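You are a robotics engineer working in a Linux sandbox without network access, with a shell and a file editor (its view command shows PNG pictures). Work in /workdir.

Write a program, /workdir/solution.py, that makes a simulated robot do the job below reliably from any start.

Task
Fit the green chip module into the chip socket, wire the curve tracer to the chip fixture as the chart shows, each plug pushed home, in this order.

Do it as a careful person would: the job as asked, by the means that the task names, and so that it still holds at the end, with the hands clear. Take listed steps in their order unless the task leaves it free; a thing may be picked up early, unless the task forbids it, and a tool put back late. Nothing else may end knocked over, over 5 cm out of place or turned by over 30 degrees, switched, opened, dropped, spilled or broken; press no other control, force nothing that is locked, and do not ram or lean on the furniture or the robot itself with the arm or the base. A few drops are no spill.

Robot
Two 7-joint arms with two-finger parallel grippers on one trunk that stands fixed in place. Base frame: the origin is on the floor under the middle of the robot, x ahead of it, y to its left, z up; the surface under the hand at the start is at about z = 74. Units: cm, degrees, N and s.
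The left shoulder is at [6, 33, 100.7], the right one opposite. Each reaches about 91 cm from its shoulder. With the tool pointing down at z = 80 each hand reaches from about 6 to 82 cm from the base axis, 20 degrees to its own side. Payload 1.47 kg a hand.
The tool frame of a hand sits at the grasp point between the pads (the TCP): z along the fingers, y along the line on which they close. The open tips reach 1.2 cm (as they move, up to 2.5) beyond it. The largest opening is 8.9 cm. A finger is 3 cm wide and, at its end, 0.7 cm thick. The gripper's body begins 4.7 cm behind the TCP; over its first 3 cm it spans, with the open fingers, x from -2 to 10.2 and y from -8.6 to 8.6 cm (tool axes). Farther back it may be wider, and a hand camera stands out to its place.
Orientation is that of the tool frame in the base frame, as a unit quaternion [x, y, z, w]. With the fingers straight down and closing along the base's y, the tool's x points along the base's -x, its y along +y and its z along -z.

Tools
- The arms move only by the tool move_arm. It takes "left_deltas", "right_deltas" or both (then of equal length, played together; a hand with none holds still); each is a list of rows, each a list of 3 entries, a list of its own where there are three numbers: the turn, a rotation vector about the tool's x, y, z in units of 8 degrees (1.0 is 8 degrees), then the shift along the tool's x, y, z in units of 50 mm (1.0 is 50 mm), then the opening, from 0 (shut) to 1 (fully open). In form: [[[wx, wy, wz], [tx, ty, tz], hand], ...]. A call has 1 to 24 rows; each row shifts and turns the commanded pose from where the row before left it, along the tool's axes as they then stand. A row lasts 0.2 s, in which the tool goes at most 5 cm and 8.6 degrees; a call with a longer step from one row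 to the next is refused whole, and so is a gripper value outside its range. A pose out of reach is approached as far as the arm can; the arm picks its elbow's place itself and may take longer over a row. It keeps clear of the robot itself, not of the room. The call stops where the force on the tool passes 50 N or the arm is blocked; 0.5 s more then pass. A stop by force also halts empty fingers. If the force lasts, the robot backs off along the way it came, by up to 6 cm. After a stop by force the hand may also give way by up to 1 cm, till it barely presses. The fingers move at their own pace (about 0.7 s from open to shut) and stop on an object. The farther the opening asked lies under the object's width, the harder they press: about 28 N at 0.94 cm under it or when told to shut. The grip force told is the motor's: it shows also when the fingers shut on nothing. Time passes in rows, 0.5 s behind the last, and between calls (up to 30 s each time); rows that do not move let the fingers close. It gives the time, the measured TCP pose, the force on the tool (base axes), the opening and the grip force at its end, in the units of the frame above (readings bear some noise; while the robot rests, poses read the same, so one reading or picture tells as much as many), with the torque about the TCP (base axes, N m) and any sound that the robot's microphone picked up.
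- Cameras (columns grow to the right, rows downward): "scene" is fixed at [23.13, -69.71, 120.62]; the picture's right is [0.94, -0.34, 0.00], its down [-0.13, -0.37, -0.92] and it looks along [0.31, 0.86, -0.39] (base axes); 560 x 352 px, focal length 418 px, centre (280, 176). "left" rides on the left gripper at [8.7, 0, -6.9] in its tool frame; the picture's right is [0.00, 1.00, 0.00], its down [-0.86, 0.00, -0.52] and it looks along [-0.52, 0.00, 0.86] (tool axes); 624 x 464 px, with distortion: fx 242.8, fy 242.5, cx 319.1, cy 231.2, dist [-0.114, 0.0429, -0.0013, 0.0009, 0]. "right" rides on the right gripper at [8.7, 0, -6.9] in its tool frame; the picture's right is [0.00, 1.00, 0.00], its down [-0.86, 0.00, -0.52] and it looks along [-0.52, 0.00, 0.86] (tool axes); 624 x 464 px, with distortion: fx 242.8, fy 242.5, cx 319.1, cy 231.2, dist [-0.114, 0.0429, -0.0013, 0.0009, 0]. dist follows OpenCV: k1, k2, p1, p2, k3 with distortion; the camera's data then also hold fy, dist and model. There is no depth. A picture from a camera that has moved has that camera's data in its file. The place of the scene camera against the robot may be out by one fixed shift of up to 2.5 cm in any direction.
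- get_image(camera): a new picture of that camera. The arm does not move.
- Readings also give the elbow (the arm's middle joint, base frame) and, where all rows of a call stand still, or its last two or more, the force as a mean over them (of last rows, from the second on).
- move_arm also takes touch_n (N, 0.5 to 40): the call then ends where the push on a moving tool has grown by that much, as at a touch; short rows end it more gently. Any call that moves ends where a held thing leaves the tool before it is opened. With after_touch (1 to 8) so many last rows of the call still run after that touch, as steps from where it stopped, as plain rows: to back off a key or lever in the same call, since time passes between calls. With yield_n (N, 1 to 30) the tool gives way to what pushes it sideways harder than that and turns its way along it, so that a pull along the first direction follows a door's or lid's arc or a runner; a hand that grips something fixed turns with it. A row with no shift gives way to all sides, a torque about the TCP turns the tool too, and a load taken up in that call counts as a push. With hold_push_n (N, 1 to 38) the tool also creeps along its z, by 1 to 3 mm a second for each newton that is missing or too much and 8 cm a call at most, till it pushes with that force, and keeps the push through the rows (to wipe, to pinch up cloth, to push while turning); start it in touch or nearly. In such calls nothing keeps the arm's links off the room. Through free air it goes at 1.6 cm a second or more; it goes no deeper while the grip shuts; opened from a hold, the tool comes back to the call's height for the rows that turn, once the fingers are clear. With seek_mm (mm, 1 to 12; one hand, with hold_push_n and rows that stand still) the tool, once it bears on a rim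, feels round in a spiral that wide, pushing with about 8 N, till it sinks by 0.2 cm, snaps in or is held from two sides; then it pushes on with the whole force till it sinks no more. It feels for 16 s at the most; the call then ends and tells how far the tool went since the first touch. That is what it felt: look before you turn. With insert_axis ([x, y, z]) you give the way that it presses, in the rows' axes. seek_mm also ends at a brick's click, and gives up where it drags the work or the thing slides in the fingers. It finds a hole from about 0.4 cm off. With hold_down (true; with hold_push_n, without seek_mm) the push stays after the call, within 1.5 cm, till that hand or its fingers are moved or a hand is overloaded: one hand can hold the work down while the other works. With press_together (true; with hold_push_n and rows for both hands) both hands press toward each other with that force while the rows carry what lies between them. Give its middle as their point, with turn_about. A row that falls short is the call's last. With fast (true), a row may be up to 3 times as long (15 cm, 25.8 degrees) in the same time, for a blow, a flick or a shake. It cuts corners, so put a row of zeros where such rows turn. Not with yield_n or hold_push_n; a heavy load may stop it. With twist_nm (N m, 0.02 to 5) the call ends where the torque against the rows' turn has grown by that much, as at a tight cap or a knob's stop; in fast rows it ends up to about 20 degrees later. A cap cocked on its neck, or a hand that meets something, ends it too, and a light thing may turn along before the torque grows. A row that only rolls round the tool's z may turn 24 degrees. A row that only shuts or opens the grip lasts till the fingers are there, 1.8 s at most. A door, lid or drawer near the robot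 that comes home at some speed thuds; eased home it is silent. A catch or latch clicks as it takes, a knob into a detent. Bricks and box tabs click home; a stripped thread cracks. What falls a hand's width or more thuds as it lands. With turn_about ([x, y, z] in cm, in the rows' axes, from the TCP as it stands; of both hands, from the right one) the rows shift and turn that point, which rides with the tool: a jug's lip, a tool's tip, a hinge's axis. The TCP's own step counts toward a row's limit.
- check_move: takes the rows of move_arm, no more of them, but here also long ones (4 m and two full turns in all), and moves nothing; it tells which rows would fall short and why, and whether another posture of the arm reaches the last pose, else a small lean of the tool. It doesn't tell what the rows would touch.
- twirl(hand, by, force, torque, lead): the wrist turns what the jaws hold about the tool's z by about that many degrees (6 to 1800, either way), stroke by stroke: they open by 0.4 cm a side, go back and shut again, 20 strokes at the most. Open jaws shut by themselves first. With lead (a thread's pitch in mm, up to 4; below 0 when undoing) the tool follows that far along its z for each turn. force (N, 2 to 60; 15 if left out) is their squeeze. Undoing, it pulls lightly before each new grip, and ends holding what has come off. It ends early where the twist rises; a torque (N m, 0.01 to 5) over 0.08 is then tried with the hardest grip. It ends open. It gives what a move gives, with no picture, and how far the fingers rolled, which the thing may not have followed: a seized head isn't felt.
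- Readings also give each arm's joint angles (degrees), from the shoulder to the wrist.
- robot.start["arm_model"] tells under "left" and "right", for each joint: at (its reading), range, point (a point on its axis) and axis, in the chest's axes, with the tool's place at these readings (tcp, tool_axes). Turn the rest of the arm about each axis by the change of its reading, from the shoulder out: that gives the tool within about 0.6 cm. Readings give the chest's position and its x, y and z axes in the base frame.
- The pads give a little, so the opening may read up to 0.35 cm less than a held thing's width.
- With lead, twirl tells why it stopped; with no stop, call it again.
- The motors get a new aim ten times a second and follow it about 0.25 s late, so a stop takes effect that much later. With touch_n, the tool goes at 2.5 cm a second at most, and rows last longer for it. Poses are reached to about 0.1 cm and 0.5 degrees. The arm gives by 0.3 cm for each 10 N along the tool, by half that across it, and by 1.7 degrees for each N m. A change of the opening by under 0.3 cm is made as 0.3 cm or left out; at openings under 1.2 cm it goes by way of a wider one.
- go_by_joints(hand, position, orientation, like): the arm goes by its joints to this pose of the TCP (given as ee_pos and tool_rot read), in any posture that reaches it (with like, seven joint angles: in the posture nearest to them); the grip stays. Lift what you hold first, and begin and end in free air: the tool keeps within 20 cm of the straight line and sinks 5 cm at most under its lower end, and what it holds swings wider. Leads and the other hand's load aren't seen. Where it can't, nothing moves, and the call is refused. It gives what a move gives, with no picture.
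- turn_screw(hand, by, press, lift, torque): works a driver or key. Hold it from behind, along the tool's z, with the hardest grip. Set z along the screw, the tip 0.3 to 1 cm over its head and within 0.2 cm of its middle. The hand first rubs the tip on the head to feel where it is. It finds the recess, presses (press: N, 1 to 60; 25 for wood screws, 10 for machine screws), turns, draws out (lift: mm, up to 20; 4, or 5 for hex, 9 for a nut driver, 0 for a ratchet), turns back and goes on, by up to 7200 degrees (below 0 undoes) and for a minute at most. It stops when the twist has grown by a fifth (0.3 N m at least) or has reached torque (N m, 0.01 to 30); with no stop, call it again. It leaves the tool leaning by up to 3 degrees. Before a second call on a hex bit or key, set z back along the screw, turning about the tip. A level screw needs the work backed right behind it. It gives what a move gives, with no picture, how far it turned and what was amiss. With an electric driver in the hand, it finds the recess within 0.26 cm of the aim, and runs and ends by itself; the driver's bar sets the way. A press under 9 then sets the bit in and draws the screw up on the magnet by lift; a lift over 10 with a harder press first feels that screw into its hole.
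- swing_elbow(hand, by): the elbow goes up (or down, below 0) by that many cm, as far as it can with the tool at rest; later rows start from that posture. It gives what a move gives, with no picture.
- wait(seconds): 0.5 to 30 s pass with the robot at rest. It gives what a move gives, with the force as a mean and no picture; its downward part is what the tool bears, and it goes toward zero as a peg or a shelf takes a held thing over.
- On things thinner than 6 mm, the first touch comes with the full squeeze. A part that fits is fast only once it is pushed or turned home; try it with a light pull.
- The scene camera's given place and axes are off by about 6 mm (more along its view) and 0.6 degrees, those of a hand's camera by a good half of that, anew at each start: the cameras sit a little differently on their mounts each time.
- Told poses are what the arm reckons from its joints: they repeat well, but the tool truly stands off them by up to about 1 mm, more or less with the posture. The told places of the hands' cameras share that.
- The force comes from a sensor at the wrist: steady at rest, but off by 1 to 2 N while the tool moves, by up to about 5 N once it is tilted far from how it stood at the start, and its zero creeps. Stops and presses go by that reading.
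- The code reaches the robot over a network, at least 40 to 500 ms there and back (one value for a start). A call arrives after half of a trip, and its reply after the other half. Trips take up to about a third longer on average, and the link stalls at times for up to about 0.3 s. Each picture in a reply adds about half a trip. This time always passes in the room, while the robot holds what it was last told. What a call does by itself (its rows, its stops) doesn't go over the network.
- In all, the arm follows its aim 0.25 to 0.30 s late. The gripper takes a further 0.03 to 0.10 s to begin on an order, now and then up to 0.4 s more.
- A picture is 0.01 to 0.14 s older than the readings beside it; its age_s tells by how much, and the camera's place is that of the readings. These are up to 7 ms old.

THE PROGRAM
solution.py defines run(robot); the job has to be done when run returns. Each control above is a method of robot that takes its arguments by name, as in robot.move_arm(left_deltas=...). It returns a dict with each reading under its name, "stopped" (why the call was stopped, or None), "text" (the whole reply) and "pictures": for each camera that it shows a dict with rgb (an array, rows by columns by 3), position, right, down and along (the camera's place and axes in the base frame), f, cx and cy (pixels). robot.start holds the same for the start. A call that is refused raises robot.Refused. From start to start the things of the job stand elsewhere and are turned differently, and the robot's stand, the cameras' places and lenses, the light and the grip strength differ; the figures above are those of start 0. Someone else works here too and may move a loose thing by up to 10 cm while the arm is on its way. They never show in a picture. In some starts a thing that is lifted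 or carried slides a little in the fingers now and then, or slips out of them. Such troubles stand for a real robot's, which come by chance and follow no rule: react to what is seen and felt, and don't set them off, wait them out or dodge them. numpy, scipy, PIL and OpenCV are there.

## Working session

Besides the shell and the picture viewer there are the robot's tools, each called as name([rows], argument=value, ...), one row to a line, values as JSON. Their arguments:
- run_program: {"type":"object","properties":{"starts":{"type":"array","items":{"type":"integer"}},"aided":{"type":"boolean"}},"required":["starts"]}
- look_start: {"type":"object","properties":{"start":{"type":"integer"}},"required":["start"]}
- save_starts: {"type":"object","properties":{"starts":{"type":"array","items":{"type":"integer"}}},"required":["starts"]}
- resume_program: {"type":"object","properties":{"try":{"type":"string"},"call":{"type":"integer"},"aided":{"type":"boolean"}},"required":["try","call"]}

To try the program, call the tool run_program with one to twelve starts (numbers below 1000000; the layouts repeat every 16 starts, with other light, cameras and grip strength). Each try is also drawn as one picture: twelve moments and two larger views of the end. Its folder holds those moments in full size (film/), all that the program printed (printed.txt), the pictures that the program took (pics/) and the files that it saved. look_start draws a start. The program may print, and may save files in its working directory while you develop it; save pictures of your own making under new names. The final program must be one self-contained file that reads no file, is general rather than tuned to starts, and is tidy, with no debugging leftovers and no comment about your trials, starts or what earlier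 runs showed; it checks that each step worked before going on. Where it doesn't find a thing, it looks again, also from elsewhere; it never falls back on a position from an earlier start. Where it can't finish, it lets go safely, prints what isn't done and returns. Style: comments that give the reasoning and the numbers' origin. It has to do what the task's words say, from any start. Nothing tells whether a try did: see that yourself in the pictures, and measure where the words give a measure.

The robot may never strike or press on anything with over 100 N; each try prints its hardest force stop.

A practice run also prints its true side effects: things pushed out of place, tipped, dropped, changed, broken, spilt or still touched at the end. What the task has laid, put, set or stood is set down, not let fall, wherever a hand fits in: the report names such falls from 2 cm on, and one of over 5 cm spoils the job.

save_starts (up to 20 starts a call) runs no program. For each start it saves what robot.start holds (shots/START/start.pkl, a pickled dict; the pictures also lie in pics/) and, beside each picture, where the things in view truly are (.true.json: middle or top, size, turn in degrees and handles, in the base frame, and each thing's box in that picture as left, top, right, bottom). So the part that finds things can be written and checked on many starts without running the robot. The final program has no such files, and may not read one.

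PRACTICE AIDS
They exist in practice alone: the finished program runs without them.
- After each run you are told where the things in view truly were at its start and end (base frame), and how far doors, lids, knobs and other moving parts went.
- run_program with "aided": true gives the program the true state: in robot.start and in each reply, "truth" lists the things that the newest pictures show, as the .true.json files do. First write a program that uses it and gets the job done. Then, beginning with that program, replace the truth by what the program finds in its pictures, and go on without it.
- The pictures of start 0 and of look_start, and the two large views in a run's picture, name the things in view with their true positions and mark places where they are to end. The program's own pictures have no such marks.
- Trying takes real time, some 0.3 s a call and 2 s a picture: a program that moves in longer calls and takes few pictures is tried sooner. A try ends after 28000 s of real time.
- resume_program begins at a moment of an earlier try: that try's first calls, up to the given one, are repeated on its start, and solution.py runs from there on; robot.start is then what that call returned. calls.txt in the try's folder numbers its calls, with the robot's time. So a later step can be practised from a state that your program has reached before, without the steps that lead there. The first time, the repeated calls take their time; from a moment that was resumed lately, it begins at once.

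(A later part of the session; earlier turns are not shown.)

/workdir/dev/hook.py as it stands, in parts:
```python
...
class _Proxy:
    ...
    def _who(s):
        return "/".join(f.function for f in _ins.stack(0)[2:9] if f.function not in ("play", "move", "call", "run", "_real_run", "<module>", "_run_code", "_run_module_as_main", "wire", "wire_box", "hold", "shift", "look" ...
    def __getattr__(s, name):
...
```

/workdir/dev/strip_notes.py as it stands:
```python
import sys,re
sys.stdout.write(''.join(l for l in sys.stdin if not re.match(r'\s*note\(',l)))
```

```bash
cd /workdir; grep -E "# (lifting|lowered|drawn)" runs/022_start67/log.txt | cut -c1-120; echo; W=700 ./sm 022 78 | head -24
```

```text
  # lifting 0.030000000000001137 [-2.2  0.4 -1. ] [-1.87 20.51 -0.01] 3.44
  # lifting 0.020000000000010232 [-4.4 -0.2 -4.5] [-1.73 18.53  0.05] 3.44
  # lifting 0.030000000000001137 [-3.1 -1.3 -8. ] [-1.73 18.42  0.05] 3.44
  # lifting 0.060000000000002274 [ -3.5  -1.4 -10.2] [-1.81 17.02  0.27] 3.44
  # lifting 0.0799999999999983 [ -4.2  -0.2 -12.4] [-1.83 16.1   0.14] 3.44
  # lifting 0.1600000000000108 [ -3.5  -0.8 -14. ] [-1.83 15.06  0.13] 3.44
  # lifting 0.2600000000000051 [ -1.9  -2.1 -16.2] [-1.95 14.02  0.12] 3.44
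  # lifting 0.38000000000000966 [ -4.2   1.3 -14.6] [-1.85 12.98 -0.02] 3.44
  # lifting 0.39000000000000057 [ -2.9  -1.2 -16.3] [-1.85 12.86 -0.02] 3.44
  # lifting 0.4300000000000068 [ -4.    0.  -16.1] [-1.85 12.86 -0.02] 3.44
  # lifting 0.6099999999999994 [ -3.7  -0.2 -14.8] [-1.68 13.43  0.43] 3.44
  # lifting 0.6400000000000006 [ -2.9  -0.8 -14.9] [-1.69 13.21  0.31] 3.44
  # drawn True [0.5 0.9 0.2] [-17.02 -31.4   10.  ]
  # lowered 0.4000000000000057 [-4.2  0.3  0.1]

== 78
PRINT Chart: red to jack 2, yellow to jack 3, green to jack 8, blue to jack 6, black to jack 5;chip pressed 1.83 [-1. -0.8 21.9];lifting 0.00 [-3.5 -1.3 -1.3] [1.36 9.17 -0.22] 3.46;lifting 0.06 [-4.2 -0.6 -5.] [1.4 8.04 0.25] 3.46;lifting 0.09 [-2.7 -2.2 -9.] [1.39 6.77 0.15] 3.46;lifting 0.14 [-4.2 -0.5 -11.1] [1.38 5.62 0.05] 3.46;lifting 0.17 [-3.3 -0.9 -14.8] [1.38 5.16 0.05] 3.46;lifting 0.31 [-0.9 -2.5 -21.1] [1.26 3.78 -0.04] 3.46;lifting 1.17 [0.4 2.6 -19.3] [1.48 4.24 -0.17] 3.46;drawn False [1.2 2.1 -2.9] [5.65 -18.56 4.07];lowered 1.89 [0.7 0.5 1.8];lifting -0.01 [-3.5 0.2 -1.3] [0.33 8.95 -0.14] 3.5;lifting 0.01 [-3.5 0.1 -5.3] [1.39 8.15 0.13] 3.53;lifting 0.06 [-4.4 -1.8 -9.] 
next green;rake [57.16 37.54 74.6] gap 3.16 0.6 (-269.93, 0, -35)
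next green;lay yellow [-9.44 7.84 0.]
next green;lay yellow [-9.56 7.93 0.]
next green;lay yellow [-9.64 7.87 0.]
next green
   carried True [0.5 -2.3 -0.9] 1.25;sighted True [60.3 33.56 0.09];touch at 0.33;home True depth 1.22 [-12.5 0.3 2.3]
next yellow
   carried False [1.9 -3.5 -1.8] 1.22;lay yellow [-10.89 6.58 0.]
   carried False [0.7 -2.6 -1.4] 1.22;lay yellow [-11.02 6.84 0.];lifting 0.00 [-1.5 -1.9 -1.3] [0.66 8.49 -0.39] 3.65;lifting -0.01 [-5.3 -1.3 -5.2] [1.42 7.46 0.6] 3.69;lifting -0.01 [-4.3 -1.1 -8.3] [1.41 6.89 0.49] 3.69;lifting 0.0 [-2.4 -3.9 -14.2] [1.5 5.85 0.15] 3.69;lifting 0.00 [-5.1 0.5 -14.8] [1.49 4.93 0.05] 3.69;lifting 1.53 [0.6 0.7 -0.6] [2.51 4.58 -0.44] 2.7;drawn False [1.5 2.3 -3.2] [-2.02 -19.18 4.26];lowered 0.95 [0.5 -0.2 -0.2];lifting -0.01 [-2.4 -2.1 -0.4] [1.04 8.83 0.03] 3.61;lifting -0.01 [-4.2 -1. -3.8] [1.15 7.8 0.04] 3.61;lifting -0.03 [-3.6 -1.8 -9.] [1.27 6.88 0.04] 3.61;lifting -0.06 [-3.8 -0.9 -12.5] [1.51 5.74 0.38] 3.61;lifting 0.00 [-3.3 -1.9 -15.4] [1.96 
   carried False [0.9 -2.7 -1.5] 1.22;lay yellow [-11.09 6.58 0.]
   carried False [1. -3.5 -1.5] 1.25;lay yellow [-10.22 7.62 0.];lifting 0.0 [-3.2 -2. -1.5] [1.02 8.95 -0.19] 3.57;lifting 0.0 [-3.6 -1.6 -4.9] [1.27 8.26 0.14] 3.57;lifting 0.01 [-4.8 -0.9 -8.4] [1.52 7.23 0.48] 3.61;lifting 0.0 [-2.4 -3.7 -14.8] [1.62 6.43 0.25] 3.57;lifting 0.02 [-5.4 0.2 -15.5] [1.5 5.05 0.28] 3.57;lifting 1.68 [-0.3 0.2 -0.6] [2.16 4.92 -0.44] 2.62;drawn False [3. 3.4 -2.7] [-4.51 -20.91 5.88];lowered 1.22 [0.8 -0.8 3.3]
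   carried False [1.8 -4.3 -1.5] 1.25;lay yellow [-10.26 7.79 0.]
   carried False [1.1 -3.2 -1.2] 1.25;lay yellow [-10.43 7.98 0.];lifting -0.03 [-4.5 -2.3 -1.5] [1.01 8.37 -0.3] 3.61;lifting -0.02 [-2.9 -2.8 -7.] [1.4 8.15 0.25] 3.61;lifting -0.03 [-4. -2.1 -10.9] [1.39 7.23 0.26] 3.61;lifting -0.02 [-4.5 -1. -12.6] [1.61 5.73 0.15] 3.61;lifting 0.01 [-3.6 -1. -16.1] [1.4 5.05 0.51] 3.61;lifting 2.11 [0.7 0.2 4.] [2.6 5.37 -0.81] 2.58;drawn False [0.4 1.7 -1.5] [-5.3 -19.53 3.28];lowered 1.06 [-0.3 0. -0.1];lifting -0.01 [-2.1 -3. -1.3] [1.38 8.72 0.01] 3.57;lifting -0.03 [-4.3 -1.9 -4.6] [1.28 7.8 0.26] 3.57;lifting -0.04 [-6.3 0. -8.1] [1.62 7.11 0.24] 3.57;lifting -0.03 [-1.4 -3.2 -12.7] [1.73 5.96 0.25] 3.57;lifting 0.0 [-4.2 -1.7 -15.5] [1.26 5.04 -
   carried False [1.2 -2.7 -1.6] 1.25;lay yellow [-10.17 7.62 0.]
   carried False [1.7 -3.7 -1.9] 1.22;lay yellow [-10.18 7.58 0.];drawn False [1.7 2.4 -2.4] [-9.02 -17.86 4.62];lowered 0.04 [2.4 -0.7 1.5];drawn False [1.9 2.7 -3.2] [-9.53 -17.69 5.05];lowered 0.03 [1.7 -0.2 2.6];drawn False [2.1 3.5 -3.] [-10.49 -16.54 5.91];lowered 0.01 [2.4 -0.8 1.9];drawn False [2.3 3.9 -3.3] [-11.26 -18.03 5.04];lowered 0.03 [2.5 -0.7 1.7];lay yellow [-10.22 6.66 0.];lay yellow [-10.08 6.67 0.];lay yellow [-9.93 6.78 0.];lay yellow [-9.89 6.95 0.]
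PRINT Trouble: the yellow plug would not go into the curve tracer
next black;lay yellow [-9.87 9.38 0.]
next black;lay yellow [-9.73 9.4 0.]
next black;lay yellow [-10.8 9.64 0.]
next black;lay yellow [-10.63 9.51 0.]
next black;lay black [-10.02 13.08 0.]
   carried True [0.1 -0.2 -0.1] 1.25;sighted True [60.32 33.54 0.06];touch at 0.25;seek to 1.03 [-0. 0.12 0.06];home True depth 1.34 [-9.8 1. 0.4]
```

```bash
cd /workdir; n=$(grep -n "PIC 16" runs/022_start78/log.txt | cut -d: -f1); W=215 ./lg 022 78 $n $((n+95)) | grep -v "# lifting\|check every\|unwind" | sed 's/ask.do.//; s/ j \[.*\]//; s/__enter__/en/g; s/__exit__/ex/g' | cut -c1-170 | head -70; ./pv 22 78 15 16 17 18 19 20
```

```text
bash: 68
1578
1581
1584
1596
1617
1620
1622
1625
1642
1645: arithmetic syntax error in expression (error token is "1578
1581
1584
1596
1617
1620
1622
1625
1642
1645")
```

View /workdir/v/p.png

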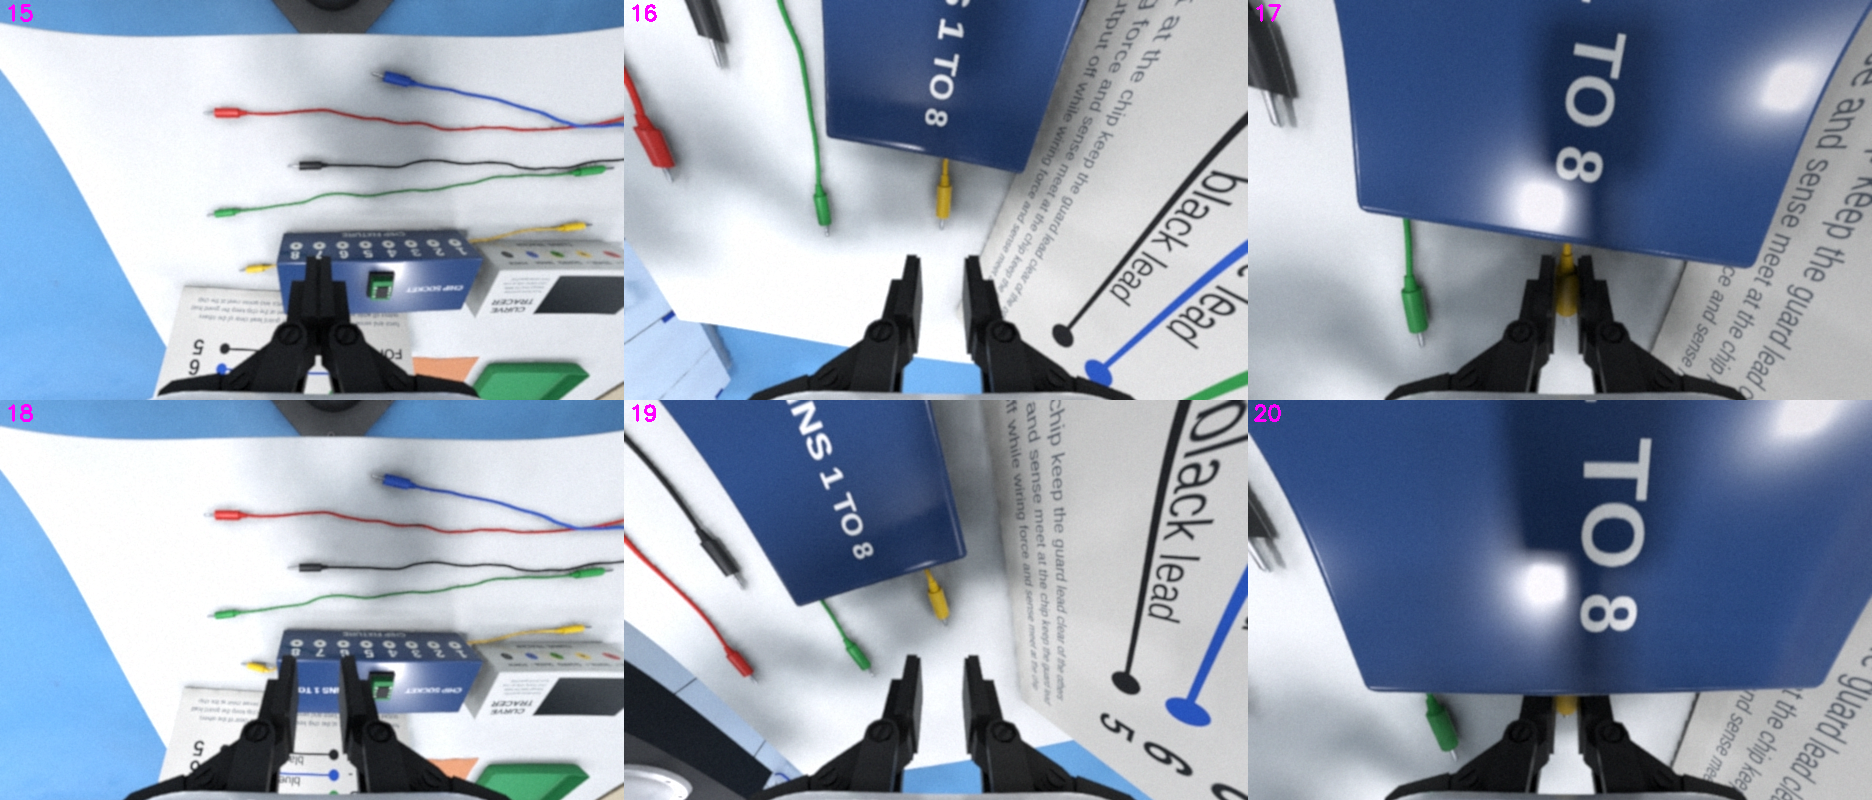

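```bash
cd /workdir; W=215 ./lg 022 78 70 160 | grep -v "# lifting\|check every\|unwind" | sed 's/ask.do.//; s/ j \[.*\]//; s/__enter__/en/g; s/__exit__/ex/g; s/free_lead.*leads//' | cut -c1-150 | sed -n '1,9p;14,60p'
```

```text
  # grasp {'cost': (0.0), 'position': ([ 65.79, -14.6 ,  76.65]), 'angles': ((279.5), 0, 0), 'opening': 2.2, 'widths': (1.0, 1.35), 'square': True, 'a
60 [108/133] R travel/take/pick_plug 1  [65.8, -14.63, 87.01] F [0.2, 0.2, -0.1] w 2.2  
61 [112/136] R take/pick_plug 2 {'touch_n': 6.0} [65.77, -14.63, 78.99] F [-0.1, -0.1, -0.4] w 2.2  
62 [113/137] R take/pick_plug 1  [65.84, -14.61, 78.3] F [0.0, 0.2, -0.2] w 2.2  
63 [115/139] R take/pick_plug 5 {'touch_n': 4} [65.77, -14.61, 76.64] F [0.4, -0.1, -0.1] w 2.2  
  # take [ 65.79 -14.6   76.65] ((279.5), 0, 0) short 0.02
64 [116/140] R grip/take/pick_plug 1  [65.78, -14.61, 76.67] F [0.3, -0.1, -0.1] w 1.25  
65 [118/147] R  4 {'touch_n': 6.0} [65.49, -14.31, 77.92] F [0.7, 0.1, -2.3] w 1.25 STOP 
66 [119/150] L travel/helping 1  [49.24, 41.61, 99.48] F [0.0, -0.1, 0.0] w 0.0  
73 [130/173] L front_lifted/free_lead 1  [61.81, 4.3, 84.71] F [-3.5, -1.3, -1.5] w 3.46  
74 [131/175] L front_lifted/free_lead 1  [61.86, 4.28, 84.76] F [-4.2, -0.6, -5.2] w 3.46  
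75 [132/176] L front_lifted/free_lead 1  [61.9, 4.29, 84.79] F [-2.7, -2.2, -9.2] w 3.46  
76 [133/179] L front_lifted/free_lead 1  [62.04, 4.28, 84.85] F [-4.2, -0.5, -11.3] w 3.46  
77 [134/182] L front_lifted/free_lead 1  [62.11, 4.29, 84.87] F [-3.3, -0.9, -15.0] w 3.46  
78 [136/184] L front_lifted/free_lead 1  [62.33, 4.31, 85.02] F [-0.9, -2.5, -21.3] w 3.46  
79 [137/188] L front_lifted/free_lead 1  [62.98, 4.36, 85.87] F [0.4, 2.6, -19.5] w 3.46  
80 [138/196] R  8 {'touch_n': 6.0} [64.32, -14.24, 78.07] F [0.9, 1.8, -3.4] w 1.25 STOP 
  # drawn False [ 1.2  2.1 -2.9] [  5.65 -18.56   4.07]
81 [140/201] L front_lifted/free_lead 5  [62.43, 3.99, 86.65] F [1.0, 1.9, 5.3] w 2.58  
82 [141/202] L press/front_lifted 1  [62.44, 4.02, 86.64] F [0.3, 0.9, 4.0] w 2.58  
83 [142/204] L press/front_lifted 1  [62.39, 4.11, 86.59] F [0.7, 0.5, 1.6] w 2.58  
  # lowered 1.8900000000000006 [0.7 0.5 1.8]
84 [144/206] L grip/front_lifted 1  [62.32, 4.01, 86.51] F [-0.1, -0.2, -0.3] w 5.09  
85 [147/215] L helping/front_lifted 13  [49.17, 41.54, 99.36] F [-0.1, -0.2, -0.3] w 5.09  
87 PIC 17 right 
88 [151/224] R set_down/ 6 {'touch_n': 6.0} [64.33, -14.25, 78.37] F [0.0, 2.7, -3.8] w 1.25 STOP 
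89 [152/227] R set_down/free_lead 1  [64.41, -14.43, 78.0] F [0.1, -0.4, -1.2] w 1.25  
90 [153/232] R set_down/free_lead 4 {'touch_n': 3} [64.36, -14.47, 77.64] F [0.1, -1.2, 0.6] w 1.25 STOP 
91 [154/235] R grip/set_down/free_lead 1  [64.39, -14.38, 77.68] F [0.2, 0.4, -0.1] w 2.2  
92 [158/240] R travel/lookout/search 15  [47.33, -4.2, 99.38] F [0.5, -0.4, -0.4] w 2.2  
93 PIC 18 right lookout/search/seek_plug/
95 [164/245] R travel/hover/pick_plug 16  [65.27, -14.93, 87.11] F [0.6, 0.2, -0.3] w 2.2  
96 PIC 19 right hover/pick_plug/
  # yellow wide [ 65.19 -14.98 253.  ] near [([ 64.85, -14.93, 271.  ])]
  # grasp {'cost': (0.0), 'position': ([ 64.84, -14.33,  76.65]), 'angles': ((271.0), 0, 0), 'opening': 2.2, 'widths': (1.0, 1.35), 'square': True, 'a
97 [166/247] R travel/take/pick_plug 3  [64.84, -14.28, 87.03] F [0.4, 0.3, -0.1] w 2.2  
98 [170/250] R take/pick_plug 2 {'touch_n': 6.0} [64.82, -14.33, 79.06] F [0.4, -0.1, 0.0] w 2.2  
99 [171/251] R take/pick_plug 1  [64.83, -14.3, 78.14] F [0.3, 0.2, 0.0] w 2.2  
100 [172/253] R take/pick_plug 4 {'touch_n': 4} [64.8, -14.42, 76.71] F [0.0, 0.2, -0.3] w 2.2  
  # take [ 64.84 -14.33  76.65] ((271.0), 0, 0) short 0.11
101 [174/254] R grip/take/pick_plug 1  [64.82, -14.41, 76.75] F [0.4, 0.1, -0.2] w 1.25  
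102 [175/259] R  4 {'touch_n': 6.0} [64.43, -14.25, 77.12] F [-0.8, -0.1, -0.1] w 1.25 STOP 
103 [177/262] L travel/helping 1  [49.32, 41.6, 99.5] F [0.0, -0.3, -0.2] w 2.2  
106 [183/277] L helping/front_lifted 13  [61.7, 4.42, 86.0] F [0.1, -0.1, 0.1] w 5.09  
107 [186/280] L helping 6 {'touch_n': 4} [61.76, 4.24, 84.5] F [-0.2, -0.1, 0.5] w 5.09 STOP 
108 [187/282] L front_lifted 1  [61.75, 4.26, 84.62] F [0.0, -0.1, -0.3] w 5.09  
109 [188/284] L grip/front_lifted 1  [61.75, 4.23, 84.72] F [0.1, -0.6, 2.4] w 3.5  
110 [189/287] L front_lifted/free_lead 1  [61.82, 4.22, 84.71] F [-3.4, 0.1, -1.2] w 3.5  
111 [190/289] L front_lifted/free_lead 1  [61.89, 4.23, 84.73] F [-3.4, 0.0, -5.2] w 3.53  
112 [191/291] L front_lifted/free_lead 1  [61.95, 4.24, 84.78] F [-4.3, -1.9, -8.9] w 3.53  
113 [192/294] L front_lifted/free_lead 1  [62.17, 4.3, 84.87] F [-1.0, -2.4, -13.5] w 3.46  
114 [194/299] L front_lifted/free_lead 1  [62.51, 4.3, 85.03] F [-1.6, -0.2, -21.4] w 3.46  
115 [195/303] L front_lifted/free_lead 1  [62.91, 4.33, 85.64] F [-0.1, 0.1, -19.0] w 3.46  
116 [197/309] L front_lifted/free_lead 1  [63.11, 4.27, 86.48] F [-0.1, -0.4, -0.5] w 2.62  
117 [198/315] R  7 {'touch_n': 6.0} [63.05, -14.06, 77.41] F [1.4, 2.3, -4.0] w 1.25 STOP 
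  # drawn False [ 1.7  2.6 -3.5] [  4.38 -18.35   3.41]
```

```bash
cd /workdir; ls; wc -l src/*; cat build.sh; cat sm; cat lg; cat pv; nproc; free -g
```

```text
__pycache__
build.sh
dev
lg
mont.py
pics
pv
runs
shots
sm
solution.py
src
start0
v
  127 src/10_geometry.py
  215 src/20_boxes.py
  263 src/30_things.py
  179 src/40_hand.py
  101 src/45_insertion.py
  784 src/50_job.py
 1669 total
#!/bin/bash
# build.sh [dev [experiment.py]]  -> solution.py
cd /workdir
if [ "$1" = dev ]; then cat src/[0-9]*.py dev/hook.py $2 > solution.py; else cat src/[0-9]*.py | python3 dev/strip_notes.py > solution.py; fi
python3 -m py_compile solution.py && wc -l solution.py
#!/bin/bash
# sm run start... : digest
r=$1; shift
for s in "$@"; do echo == $s; grep -h "# touch\|# home\|# seek\|sliding\|held down\|# next\|# carried\|# sighted\|# lay\|# rake\|# tipped\|# drawn\|push again\|find again\|PRINT\|chip pressed\|chip on\|$X_X" runs/${r}_start$s/log.txt >/dev/null
grep -h -E "# (touch|home|seek|sliding|held down|lifting|lowered|next|carried|sighted|lay|rake|tipped|drawn|push again|find again|chip pressed|chip on${X:+|$X})|PRINT" runs/${r}_start$s/log.txt | sed -E 's/np.float64//g; s/(# next [a-z]+).*/\1/; s/  +/ /g; s/\[ /[/g; s/ \]/]/g; s/([0-9]\.[0-9][0-9])[0-9]+/\1/g; s/ beyond.*//; s/(touch at [-0-9.]+).*/\1/; s/(home .*\]) \[.*/\1/' | tr '\n' ';' | sed 's/; # /;/g; s/;next/\nnext/g; s/;carried/\n   carried/g; s/;PRINT/\nPRINT/g' | cut -c1-${W:-330}; echo; done
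#!/bin/bash
# lg run start from to
sed -E "s/(left|right) joints allow a turn about the tool's z of: \[[^]]*\]( \| )?//; s/np.float64//g; s/\/connect\/wire//; s/array//g" runs/$1_start$2/log.txt | sed -n "${3:-1},${4:-9999}p" | cut -c1-${W:-230}
#!/usr/bin/env python3
# pv run start n n n ... -> v/p.png (raw pictures)
import sys,pickle,cv2,numpy as np,os
run,s=int(sys.argv[1]),int(sys.argv[2]); ims=[]
for n in sys.argv[3:]:
    d=pickle.load(open(f'/workdir/runs/{run:03d}_start{s}/p{int(n):03d}.pkl','rb')); im=cv2.imdecode(d['pic']['png'],1)[:400]
    cv2.putText(im,n,(5,20),0,0.7,(255,0,255),2); ims.append(im)
c=int(os.environ.get('C',2 if len(ims)<5 else 3))
while len(ims)%c: ims.append(ims[0]*0)
cv2.imwrite('/workdir/v/p.png',np.vstack([np.hstack(ims[i:i+c]) for i in range(0,len(ims),c)]))
2
               total        used        free      shared  buff/cache   available
Mem:               3           0           3           0           0           3
Swap:              0           0           0
```

```bash
cd /workdir; cat src/50_job.py | sed -n 1,420p
```

```text
# ---------------------------------------------------------------- the job
TRAVEL = 87.0  # TCP height at which the fingertips clear the boxes and the fitted module
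CORD = 49.0  # a lead's length between its plugs
PROUD = 3.8  # a barrel that is home seems to stand out by 3.1 to 3.5 from the panel
TRIES = 12  # for one plug; working it out of a corner and laying it straight count as tries
ROUNDS = 3  # of wiring and looking over


class Grasp:
    """A way to take hold: the fingers are to come to rest within `widths`, `along` centimetres
    behind the thing's middle. A `square` grasp is exact enough to fit the thing as it is held."""

    def __init__(self, cost, position, angles, opening, widths, square=False, along=0.0):
        self.cost, self.position, self.angles = cost, position, angles
        self.opening, self.widths, self.square, self.along = opening, widths, square, along
        self.twist = 0.0  # the hand's heading against the thing's

    def held_by(self, hand):
        return hand.opening == 0 and self.widths[0] <= hand.width <= self.widths[1]


class Job:
    def __init__(self, robot):
        link = Link(robot)
        self.hands = self.left, self.right = Hand(link, "left"), Hand(link, "right")
        self.boxes = self.tracer, self.fixture = make_boxes()
        self.wiring = None
        self.chip_fitted = False
        self.failed = []  # grasps that came to nothing, so that they are not simply repeated
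        self.phantoms = []  # what looked like a plug from afar and was none

    # ------------------------------------------------------------ getting about
    def hand_at(self, box):
        return self.left if box is self.tracer else self.right

    def box_at(self, hand):
        return self.tracer if hand is self.left else self.fixture

    def other(self, hand):
        return self.right if hand is self.left else self.left

    def make_way(self, hand, position):
        """Moves the other hand 30 cm aside of where this one is going."""
        other = self.other(hand)
        lacking = 30 - hand.side * (position[1] - other.position[1])
        if lacking > 1:
            aside = at_height(other.position - [0, hand.side * lacking, 0], max(other.position[2], 95))
            other.move((at_height(other.position, aside[2]),), (aside,))

    def travel(self, hand, position, *angles, alone=True):
        """Up, across and down to a pose. True if the hand arrived."""
        if alone:
            self.make_way(hand, position)
        height = max(TRAVEL, position[2])
        poses = [(at_height(hand.position, TRAVEL),)] if hand.position[2] < TRAVEL - 1 else []
        poses += [(at_height(position, height), *angles)]
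        poses += [(position,)] if position[2] < height else []
        if hand.move(*poses):
            return True
        # Falling short without a stop means that this posture has run into a joint's end.
        return not hand.readings["stopped"] and height > 94 and hand.unwind(position, *angles)

    def lookout_place(self, hand, offset=(0, 0)):
        return self.box_at(hand).point(offset[0] - 11, offset[1] + 8 * hand.side, 25.5)

    def lookout(self, hand, offset=(0, 0)):
        """A picture from 32 cm above the hand's half of the table in front of the boxes."""
        position = self.lookout_place(hand, offset)
        hand.opening = min(hand.opening, PLUG_OPENING)
        if np.linalg.norm(hand.position - position) > 1.5 or np.abs(hand.angles).max() > 3:
            self.travel(hand, position, 0)
        return hand.look()

    def limber(self, hand, *poses):
        """Changes the arm's posture, high up, unless it can follow these poses as it stands."""
        for like in (ELBOW_OUT, ELBOW_FORWARD):
            if hand.reaches(*poses):
                return
            note("limber", like[0], hand.readings[hand.name + "_joint angles"])
            self.travel(hand, self.lookout_place(hand), 0)
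            hand.unwind(self.lookout_place(hand), 0, like=like)

    def table_view(self, view, height=AXIS):
        return TopView(view, self.boxes, at_height(view.origin + [8, 0, 0], height), (48, 64))

    def search(self, hand):
        """Pictures from ever more places, for as long as the caller wants another."""
        other = self.other(hand)
        for viewer, offset in ((hand, (0, 0)), (hand, (3, 17 * hand.side)), (hand, (-4, -18 * hand.side)),
                               (other, (0, 0)), (hand, (14, 19 * hand.side)), (hand, (-8, 8 * hand.side)),
                               (other, (3, 17 * other.side)), (other, (14, 19 * other.side))):
            yield self.lookout(viewer, offset)

    def hover(self, hand, pose, yaw, height, lift=0.0):
        """A fine top view of a thing from just above, where the fingers do not yet hide it."""
        self.travel(hand, at_height(pose, TRAVEL + lift) + lift / 4 * heading(yaw), yaw)
        return TopView(hand.look(), self.boxes, at_height(pose, height), (28, 28), 0.06)

    def clearance(self, position, angles, opening):
        """How far the gripper would stay from the boxes, the chart and what has been fitted."""
        points = position + gripper_points(opening) @ tool(*angles).T
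        gaps = [box.distance(points) for box in self.boxes]
        # The chart's foot is 12.5 cm behind the tracer's face, and it leans away.
        gaps.append(12.0 + 0.5 * (points[:, 2] - TABLE) - self.tracer.local(points)[:, 0])
        if self.chip_fitted:
            module = np.abs(self.fixture.local(points) - [SOCKET_BACK, 0, 0])
            gaps.append((module - [2.2, 1.8, self.fixture.height + 2]).max(1))
        for box in self.boxes:
            for index in box.plugged:
                column = np.abs(box.local(points) - [-2.3, box.offsets[index], 0])
                gaps.append((column - [2.3, 0.7, JACK_HEIGHT + 0.7]).max(1))
        return np.min(gaps)

    # ------------------------------------------------------------ finding the boxes
    def get_bearings(self):
        """Finds both boxes, calibrates both hand cameras on them and reads the chart."""
        for hand, y in ((self.right, -14.0), (self.left, 26.0)):
            hand.grip(0)
            hand.unwind([36.0, y, 96.0], 0, 35)
        faces = {box: self.locate(self.hand_at(box), box) for box in self.boxes}
        for x, y, z in ((-6, -8, 33), (-3, -16, 31), (-9, 0, 35), (0, -10, 29)):
            self.travel(self.right, self.fixture.point(x, y, z), 0, 45)
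            self.wiring = read_chart(self.right.look(), faces[self.fixture], self.fixture)
            if self.wiring:
                print("Chart:", ", ".join(f"{c} to jack {j + 1}" for c, j in self.wiring))
                return
        raise Stuck("the chart could not be read")

    def locate(self, hand, box):
        """Finds a box and calibrates the hand's camera. Returns a near view of the box's face."""
        start = hand.position
        for offset in ((0, 0, 0), (4, -12, 0), (4, 10, 0), (10, 0, -3), (-4, 0, 4)):
            if any(offset):
                self.travel(hand, start + offset, 0, 35)
            views, tip = [hand.look()], hand.position + hand.axes @ FINGERTIP
            box.pose = search_box(views[0], box)
            if box.pose is None:
                continue
            for x, y, z, pitch in ((-8.5, 0, 14, 35), (-7.5, 5, 13, 0), (-11, 8, 25.5, 0)):
                self.travel(hand, box.point(x, y * hand.side, z), 0, pitch)
                views.append(hand.look())
            hand.fingers, tip_pixel = finger_outline(views)
            for view in views:
                hand.mask(view)
            miss = calibrate(views, box, tip, tip_pixel)
            note(box.name, box.pose, "mount", hand.mount[:3], np.degrees(hand.mount[3:]), "miss", miss)
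            if miss < 0.5 and len(find_rings(views[1], box)) == len(box.offsets):
                return views[1]
            hand.mount[:] = 0
        raise Stuck(f"the {box.name} was not found")

    def find_again(self, box):
        """Searches anew for a box that is no longer where it was seen."""
        hand, before = self.hand_at(box), box.pose
        self.travel(hand, box.point(-20, 0, 22), 0, 35)
        view = hand.look()
        if not relocate_box(view, box) and len(box.free) >= 3:
            box.pose = search_box(view, box)
            if box.pose is None or not relocate_box(view, box):
                box.pose = before
        note("find again", box.name, box.pose - before)

    # ------------------------------------------------------------ handling in general
    def choose(self, grasps):
        """The cheapest grasp that has room, or None."""
        def cost(grasp):
            return grasp.cost + 1.5 * sum(np.linalg.norm(grasp.position - old.position) < 0.6
                                          and abs(wrap(grasp.angles[0] - old.angles[0])) < 20
                                          for old in self.failed)

        for grasp in sorted(grasps, key=cost):
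            if self.clearance(grasp.position, grasp.angles, grasp.opening) > 0.3:
                return grasp
        return None

    def take(self, hand, grasp):
        """Goes down and shuts the fingers. True if they hold something of the expected width."""
        hand.opening = grasp.opening
        if (self.travel(hand, at_height(grasp.position, max(TRAVEL, grasp.position[2] + 3)), *grasp.angles)
                and hand.shift(grasp.position + 2.4 * UP - hand.position, touch=TUG)):
            hand.shift(grasp.position + 1.6 * UP - hand.position)
            hand.shift(grasp.position - hand.position, speed=0.4, touch=4)
        short = np.linalg.norm(hand.position - grasp.position)
        note("take", grasp.position, grasp.angles, "short %.2f" % short)
        if short < 0.45:
            if hand.readings["stopped"]:
                hand.shift(0.1 * UP)  # off whatever lies under a fingertip
            hand.grip(0)
            if grasp.held_by(hand):
                grasp.square &= hand.position[2] - grasp.position[2] < 0.25
                grasp.position = hand.position
                return True
            hand.grip(grasp.opening)
        self.failed.append(grasp)
        return False

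    def set_down(self, hand, grasp, position, *angles):
        """Carries what the hand holds to a place on the table, low if there is room, and lets go.
        A cord that holds it back ends the way early."""
        low = grasp.position[2]
        for height in (low + 3.5, max(TRAVEL - 1, hand.position[2])):
            poses = (at_height(hand.position, height),), (at_height(position, height), *angles)
            if min(self.clearance(*pose, 1.2) for pose in hand.path(poses, 1.5)) > 0.25:
                break
        self.make_way(hand, position)
        hand.move(*poses, touch=TUG)
        for _ in range(10):
            if self.clearance(at_height(hand.position, low), hand.angles, grasp.opening) > 0.2:
                break
            hand.shift(-2 * heading(self.tracer.yaw), touch=TUG)
        hand.shift((low + 1.2 - hand.position[2]) * UP)
        hand.shift((low - 0.1 - hand.position[2]) * UP, speed=0.4, touch=3)
        hand.grip(grasp.opening)

    def free_spot(self, top, pose, hand, beyond=-np.inf, anchor=None):
        """The nearest bare place for a plug, pointing outward: off the boxes and the table's edge,
        not shaded (see shaded()) and within its cord's length of the anchor."""
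        poses = spread([*pose[:2], 90 * hand.side], np.arange(-30, 30.1, 1.2), [0])
        points = np.c_[poses[:, :2], np.full(len(poses), AXIS)]
        bulky = cv2.morphologyEx((1 - top.bare) * top.seen, cv2.MORPH_OPEN, disc(0.8 / top.patch.step))
        cost = np.linalg.norm(poses[:, :2] - pose[:2], axis=1)
        cost += 400 * (1 - top.means(top.bare, block(-3, 3.5, -2.3, 2.3, 0.2), poses))
        cost += 40 * (1 - top.means(top.bare, block(-6, 6, -4.5, 4.5, 0.4), poses))
        cost += 100 * top.means(bulky, block(-14, -4, -2, 2, 0.4), poses)  # plugs that its cord would cover
        cost += 100 * (np.min([box.distance(points) for box in self.boxes], 0) < 7.5)
        cost += 100 * (np.abs(self.tracer.local(points)[:, 0] + 14) > 10)  # the table ends at -27
        cost += 40 * self.shaded(hand, points, beyond + 1.5)
        if anchor is not None:
            cost += 10 * np.maximum(np.linalg.norm(points - anchor, axis=1) - (CORD - 3), 0)
        return poses[np.argmin(cost)]

    def shaded(self, hand, points, beyond):
        """Whether cords may come to hang over these places. They hang inward of `beyond` (along
        the hand's box, outward) and have come down to the table within 18 cm of its face."""
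        local = self.box_at(hand).local(points)
        return (hand.side * local[..., 1] < beyond) & (local[..., 0] > -18)

    def rake(self, hand, parts):
        """Draws a thing away from a box with the shut fingers. Of its parts, [(point, radius)], they
        hook the first behind which they fit; failing that they drag one from above."""
        def gap(point):
            return min(box.distance(point) for box in self.boxes)

        for point, radius in sorted(parts, key=lambda part: gap(part[0]) < 1.4 + 2 * part[1]):
            out = np.array([gap(point + 0.1 * axis) - gap(point) for axis in np.eye(3)]) * [1, 1, 0]
            out /= np.linalg.norm(out) + 1e-9
            # The lowest edge of the slanted fingertips comes down between box and thing.
            behind = min(1.1 + radius, gap(point) - 1.5)
            edge = at_height(point - behind * out, TABLE + 0.08)
            for roll in range(20, 46, 5):
                angles = (bearing(out) - 90 * hand.side, 0, -roll * hand.side)
                position = edge - tool(*angles) @ [0, 0.7 * hand.side, finger_reach(0)]
                if 0.6 < gap(point) < 5.5 and self.clearance(position, angles, 0) > 0.2:
                    note("rake", point, "gap", gap(point), radius, angles)
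                    hand.opening = 0
                    self.travel(hand, position + 2 * UP, *angles)
                    if not hand.shift(position - hand.position, speed=0.4, touch=3):
                        hand.shift(0.1 * UP)
                    hand.shift(out * (6.4 - gap(edge + UP)), speed=0.5, touch=12)
                    hand.shift(1.5 * UP - 0.5 * out)
                    return True
        return False

    @contextmanager
    def helping(self, hand, opening, poses):
        """Meanwhile the hand has come across and down to a touch, at the first of these poses that
        it can reach with some to spare. Gives whether it got there."""
        lookout, arrived = self.lookout_place(hand), False
        self.travel(hand, lookout, 0, alone=False)
        hand.unwind(lookout, 0, like=ELBOW_FORWARD)
        hand.opening = opening
        for place, yaw, pitch in poses:
            way = (lookout, yaw, pitch), (place + 6 * UP,), (place + 1.2 * UP,)
            if hand.reaches(*way, (place + [1.5, 0, -1.5],)):
                arrived = hand.move(*way)
                break
        if arrived:
            hand.tare()
            hand.shift(place - 0.5 * UP - hand.position, speed=0.3, touch=4)
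        try:
            yield arrived
        finally:
            hand.move((hand.position + 6 * UP,), (lookout,), (lookout, 0))
            hand.opening = min(hand.opening, PLUG_OPENING)
            hand.unwind(lookout, 0)

    # ------------------------------------------------------------ the chip module
    def chip_grasps(self, top, pose, lean):
        """Ways to take the module. If the hand has to lean at the socket, it leans so here too."""
        floor, clutter = top.patch.middle[2] - CHIP[2] / 2, 1 - top.bare
        outline = block(-2.2, 2.2, -1.6, 1.6, 9)[[0, 1, 3, 2]] @ turn("z", pose[2]).T[:2] + at_height(pose, 0)
        cv2.fillConvexPoly(clutter, np.round(top.patch.cell(outline)).astype(np.int32), 0)
        for twist in range(0, 360, 15):
            square = floor < TABLE + 1 and twist % (180 if lean else 90) == 0
            angles = (pose[2] + twist, lean * square, 0)
            width = np.abs(heading(twist)[:2]) @ CHIP[1::-1]
            # The tips stay 0.8 above the module's foot, to clear the socket's rim (and any cord).
            tips = at_height(pose, floor + 0.8 + 1.2 * np.sin(np.radians(angles[1])))
            touched = top.means(clutter, both_sides(-1.5, 1.5, width / 2 + 0.3, width / 2 + 1.4),
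                                [*pose[:2], angles[0]])[0]
            cost = (2 * (not square) + (twist % 90 != 0) + 0.5 * (twist % 180 != 0) + 4 * touched
                    + abs(wrap(-angles[0], -10) - 80) / 150)
            yield Grasp(cost, tips - finger_reach(width) * tool(*angles)[:, 2], angles, width + 1.2,
                        (width - 0.3, width + 0.15) if square else (1.3, 4.5), square)

    def socket_view(self):
        place = self.fixture.point(SOCKET_BACK, 0, 21)
        self.travel(self.right, place, self.fixture.yaw, self.right.lean(place))
        return self.right.look()

    def fit_chip(self):
        hand, fixture = self.right, self.fixture
        self.chip_fitted, pressed = False, False
        for _ in range(8):
            view = self.socket_view()
            if pressed and chip_in_socket(view, fixture):
                self.chip_fitted = True
                return
            top, pose = chip_on_fixture(view, fixture)
            if pose is not None:
                self.take_chip_down(hand, top, pose)
                continue
            socket = find_socket(view, fixture)
            if socket is None:
                self.find_again(fixture)
                socket = fixture.point(SOCKET_BACK, 0, 0)
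            pressed = self.fetch_chip(hand, at_height(socket, TABLE + fixture.height))
        raise Stuck("the chip module would not go into its socket")

    def take_chip_down(self, hand, top, pose):
        """Puts a module that has come to lie on the fixture back on the table, to be taken afresh."""
        grasp = self.choose(self.chip_grasps(top, pose, 0))
        spot = self.free_spot(self.table_view(self.lookout(hand)), self.fixture.point(-10, -14, 0), hand)
        note("chip on fixture", pose, spot)
        if grasp is not None and self.take(hand, grasp):
            hand.shift(2 * UP)
            grasp.position -= self.fixture.height * UP
            self.set_down(hand, grasp, spot, -60)

    def fetch_chip(self, hand, socket):
        """One try at bringing the module from the table into the socket. True if it went down."""
        middle, lean = TABLE + CHIP[2] / 2, hand.lean(socket + 4.5 * UP)
        for view in self.search(hand):
            wide = self.table_view(view, middle)
            pose = find_chip(wide)
            if pose is not None:
                break
        else:
            raise Stuck("the chip module was not found")
        grasp = self.choose(self.chip_grasps(wide, pose, lean))
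        yaw = grasp.angles[0] if grasp else -90
        above = at_height(pose, TRAVEL)
        self.limber(hand, (above, yaw), (at_height(pose, 77),), (above,),
                    (at_height(socket, TRAVEL), self.fixture.yaw - wrap(yaw - pose[2]) % 180, lean))
        top = self.hover(hand, pose, yaw, middle, 2)
        pose = find_chip(top)
        note("chip", pose, "socket", self.fixture.local(socket), "lean", lean)
        if pose is None:
            return False
        grasp = self.choose(self.chip_grasps(top, pose, lean))
        if grasp is None:
            self.rake(hand, [(at_height(pose, middle), CHIP[1] / 2)])
        elif self.take(hand, grasp):
            if grasp.square:
                return self.seat_chip(hand, grasp, pose, socket)
            self.set_down(hand, grasp, self.free_spot(wide, pose, hand), -60)
        return False

    def seat_chip(self, hand, grasp, pose, socket):
        angles = (self.fixture.yaw - round(grasp.angles[0] - pose[2]) % 180, grasp.angles[1])
        # The fingers have centred the module between them, so only two of its offsets are left.
        held = (at_height(pose, TABLE) - hand.position) @ hand.axes * [1, 0, 1]
        seat = socket - tool(*angles) @ held
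        hand.move((at_height(hand.position, seat[2] + 2),), (seat + 2 * UP, *angles), speed=3)
        if not grasp.held_by(hand):
            return False
        hand.move((seat + 1.3 * UP, *angles))
        hand.shift(seat + 0.9 * UP - hand.position)
        hand.tare()
        hand.shift(seat - 0.2 * UP - hand.position, speed=0.25, touch=3)
        note("chip touch", hand.position - seat)
        if hand.position[2] > seat[2] + 0.2:
            hand.hold(4, hold_push_n=8, seek_mm=5, insert_axis=(-UP @ hand.axes).tolist())
            note("chip seek", hand.position - seat)
        if hand.position[2] > seat[2] + 0.35:
            hand.shift(2 * UP)
            self.set_down(hand, grasp, grasp.position, *grasp.angles)
            return False
        # Let go, then press it home with the shut fingertips on its top.
        hand.shift(hand.load / HARD)
        hand.grip(grasp.opening)
        hand.shift(2.5 * UP)
        hand.grip(0)
        hand.shift(-2.5 * UP, speed=0.3, touch=4)
        hand.press(25 * UP)
        top = (hand.position + gripper_points(0) @ hand.axes.T)[:, 2].min() - socket[2]
        note("chip pressed", top, hand.load)
        hand.shift(3 * UP)
        return top < CHIP[2] + 0.4  # on the rim it would stand 0.6 higher

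    # ------------------------------------------------------------ taking up a plug
    def clutter(self, top, colour, pose):
        """Maps of what is not this plug: cords and all, and things too thick to reach over."""
        local = (top.patch.points - at_height(pose, 0)) @ turn("z", pose[2])
        own = (np.abs(local[..., 1]) < 0.85) & (np.abs(local[..., 0]) < 3.4)
        other = np.max([m * ~own if name in (colour, "black") else m for name, m in top.maps.items()], 0)
        other = cv2.morphologyEx((other > 0.55).astype(np.float32), cv2.MORPH_OPEN, np.ones((2, 2)))
        return other, cv2.morphologyEx(other, cv2.MORPH_OPEN, disc(0.8 / top.patch.step))

    def plug_grasps(self, hand, top, colour, pose):
        """All ways to pinch the plug: square on the barrel, awkwardly on it, by one of its thin ends
        or by its cord. The costs rank them; 1 is about a failed try or a detour by the table."""
        anything, thick = self.clutter(top, colour, pose)
        barrel, middle, ahead = (1.0, 1.35), at_height(pose, AXIS), heading(pose[2])

        def covered(values, points, at=pose):
            return top.means(values, points, at)[0]

        def awkward(yaw):  # headings near the last joint's end stop, or a long way round
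            turned = wrap(hand.side * yaw, -50)
```

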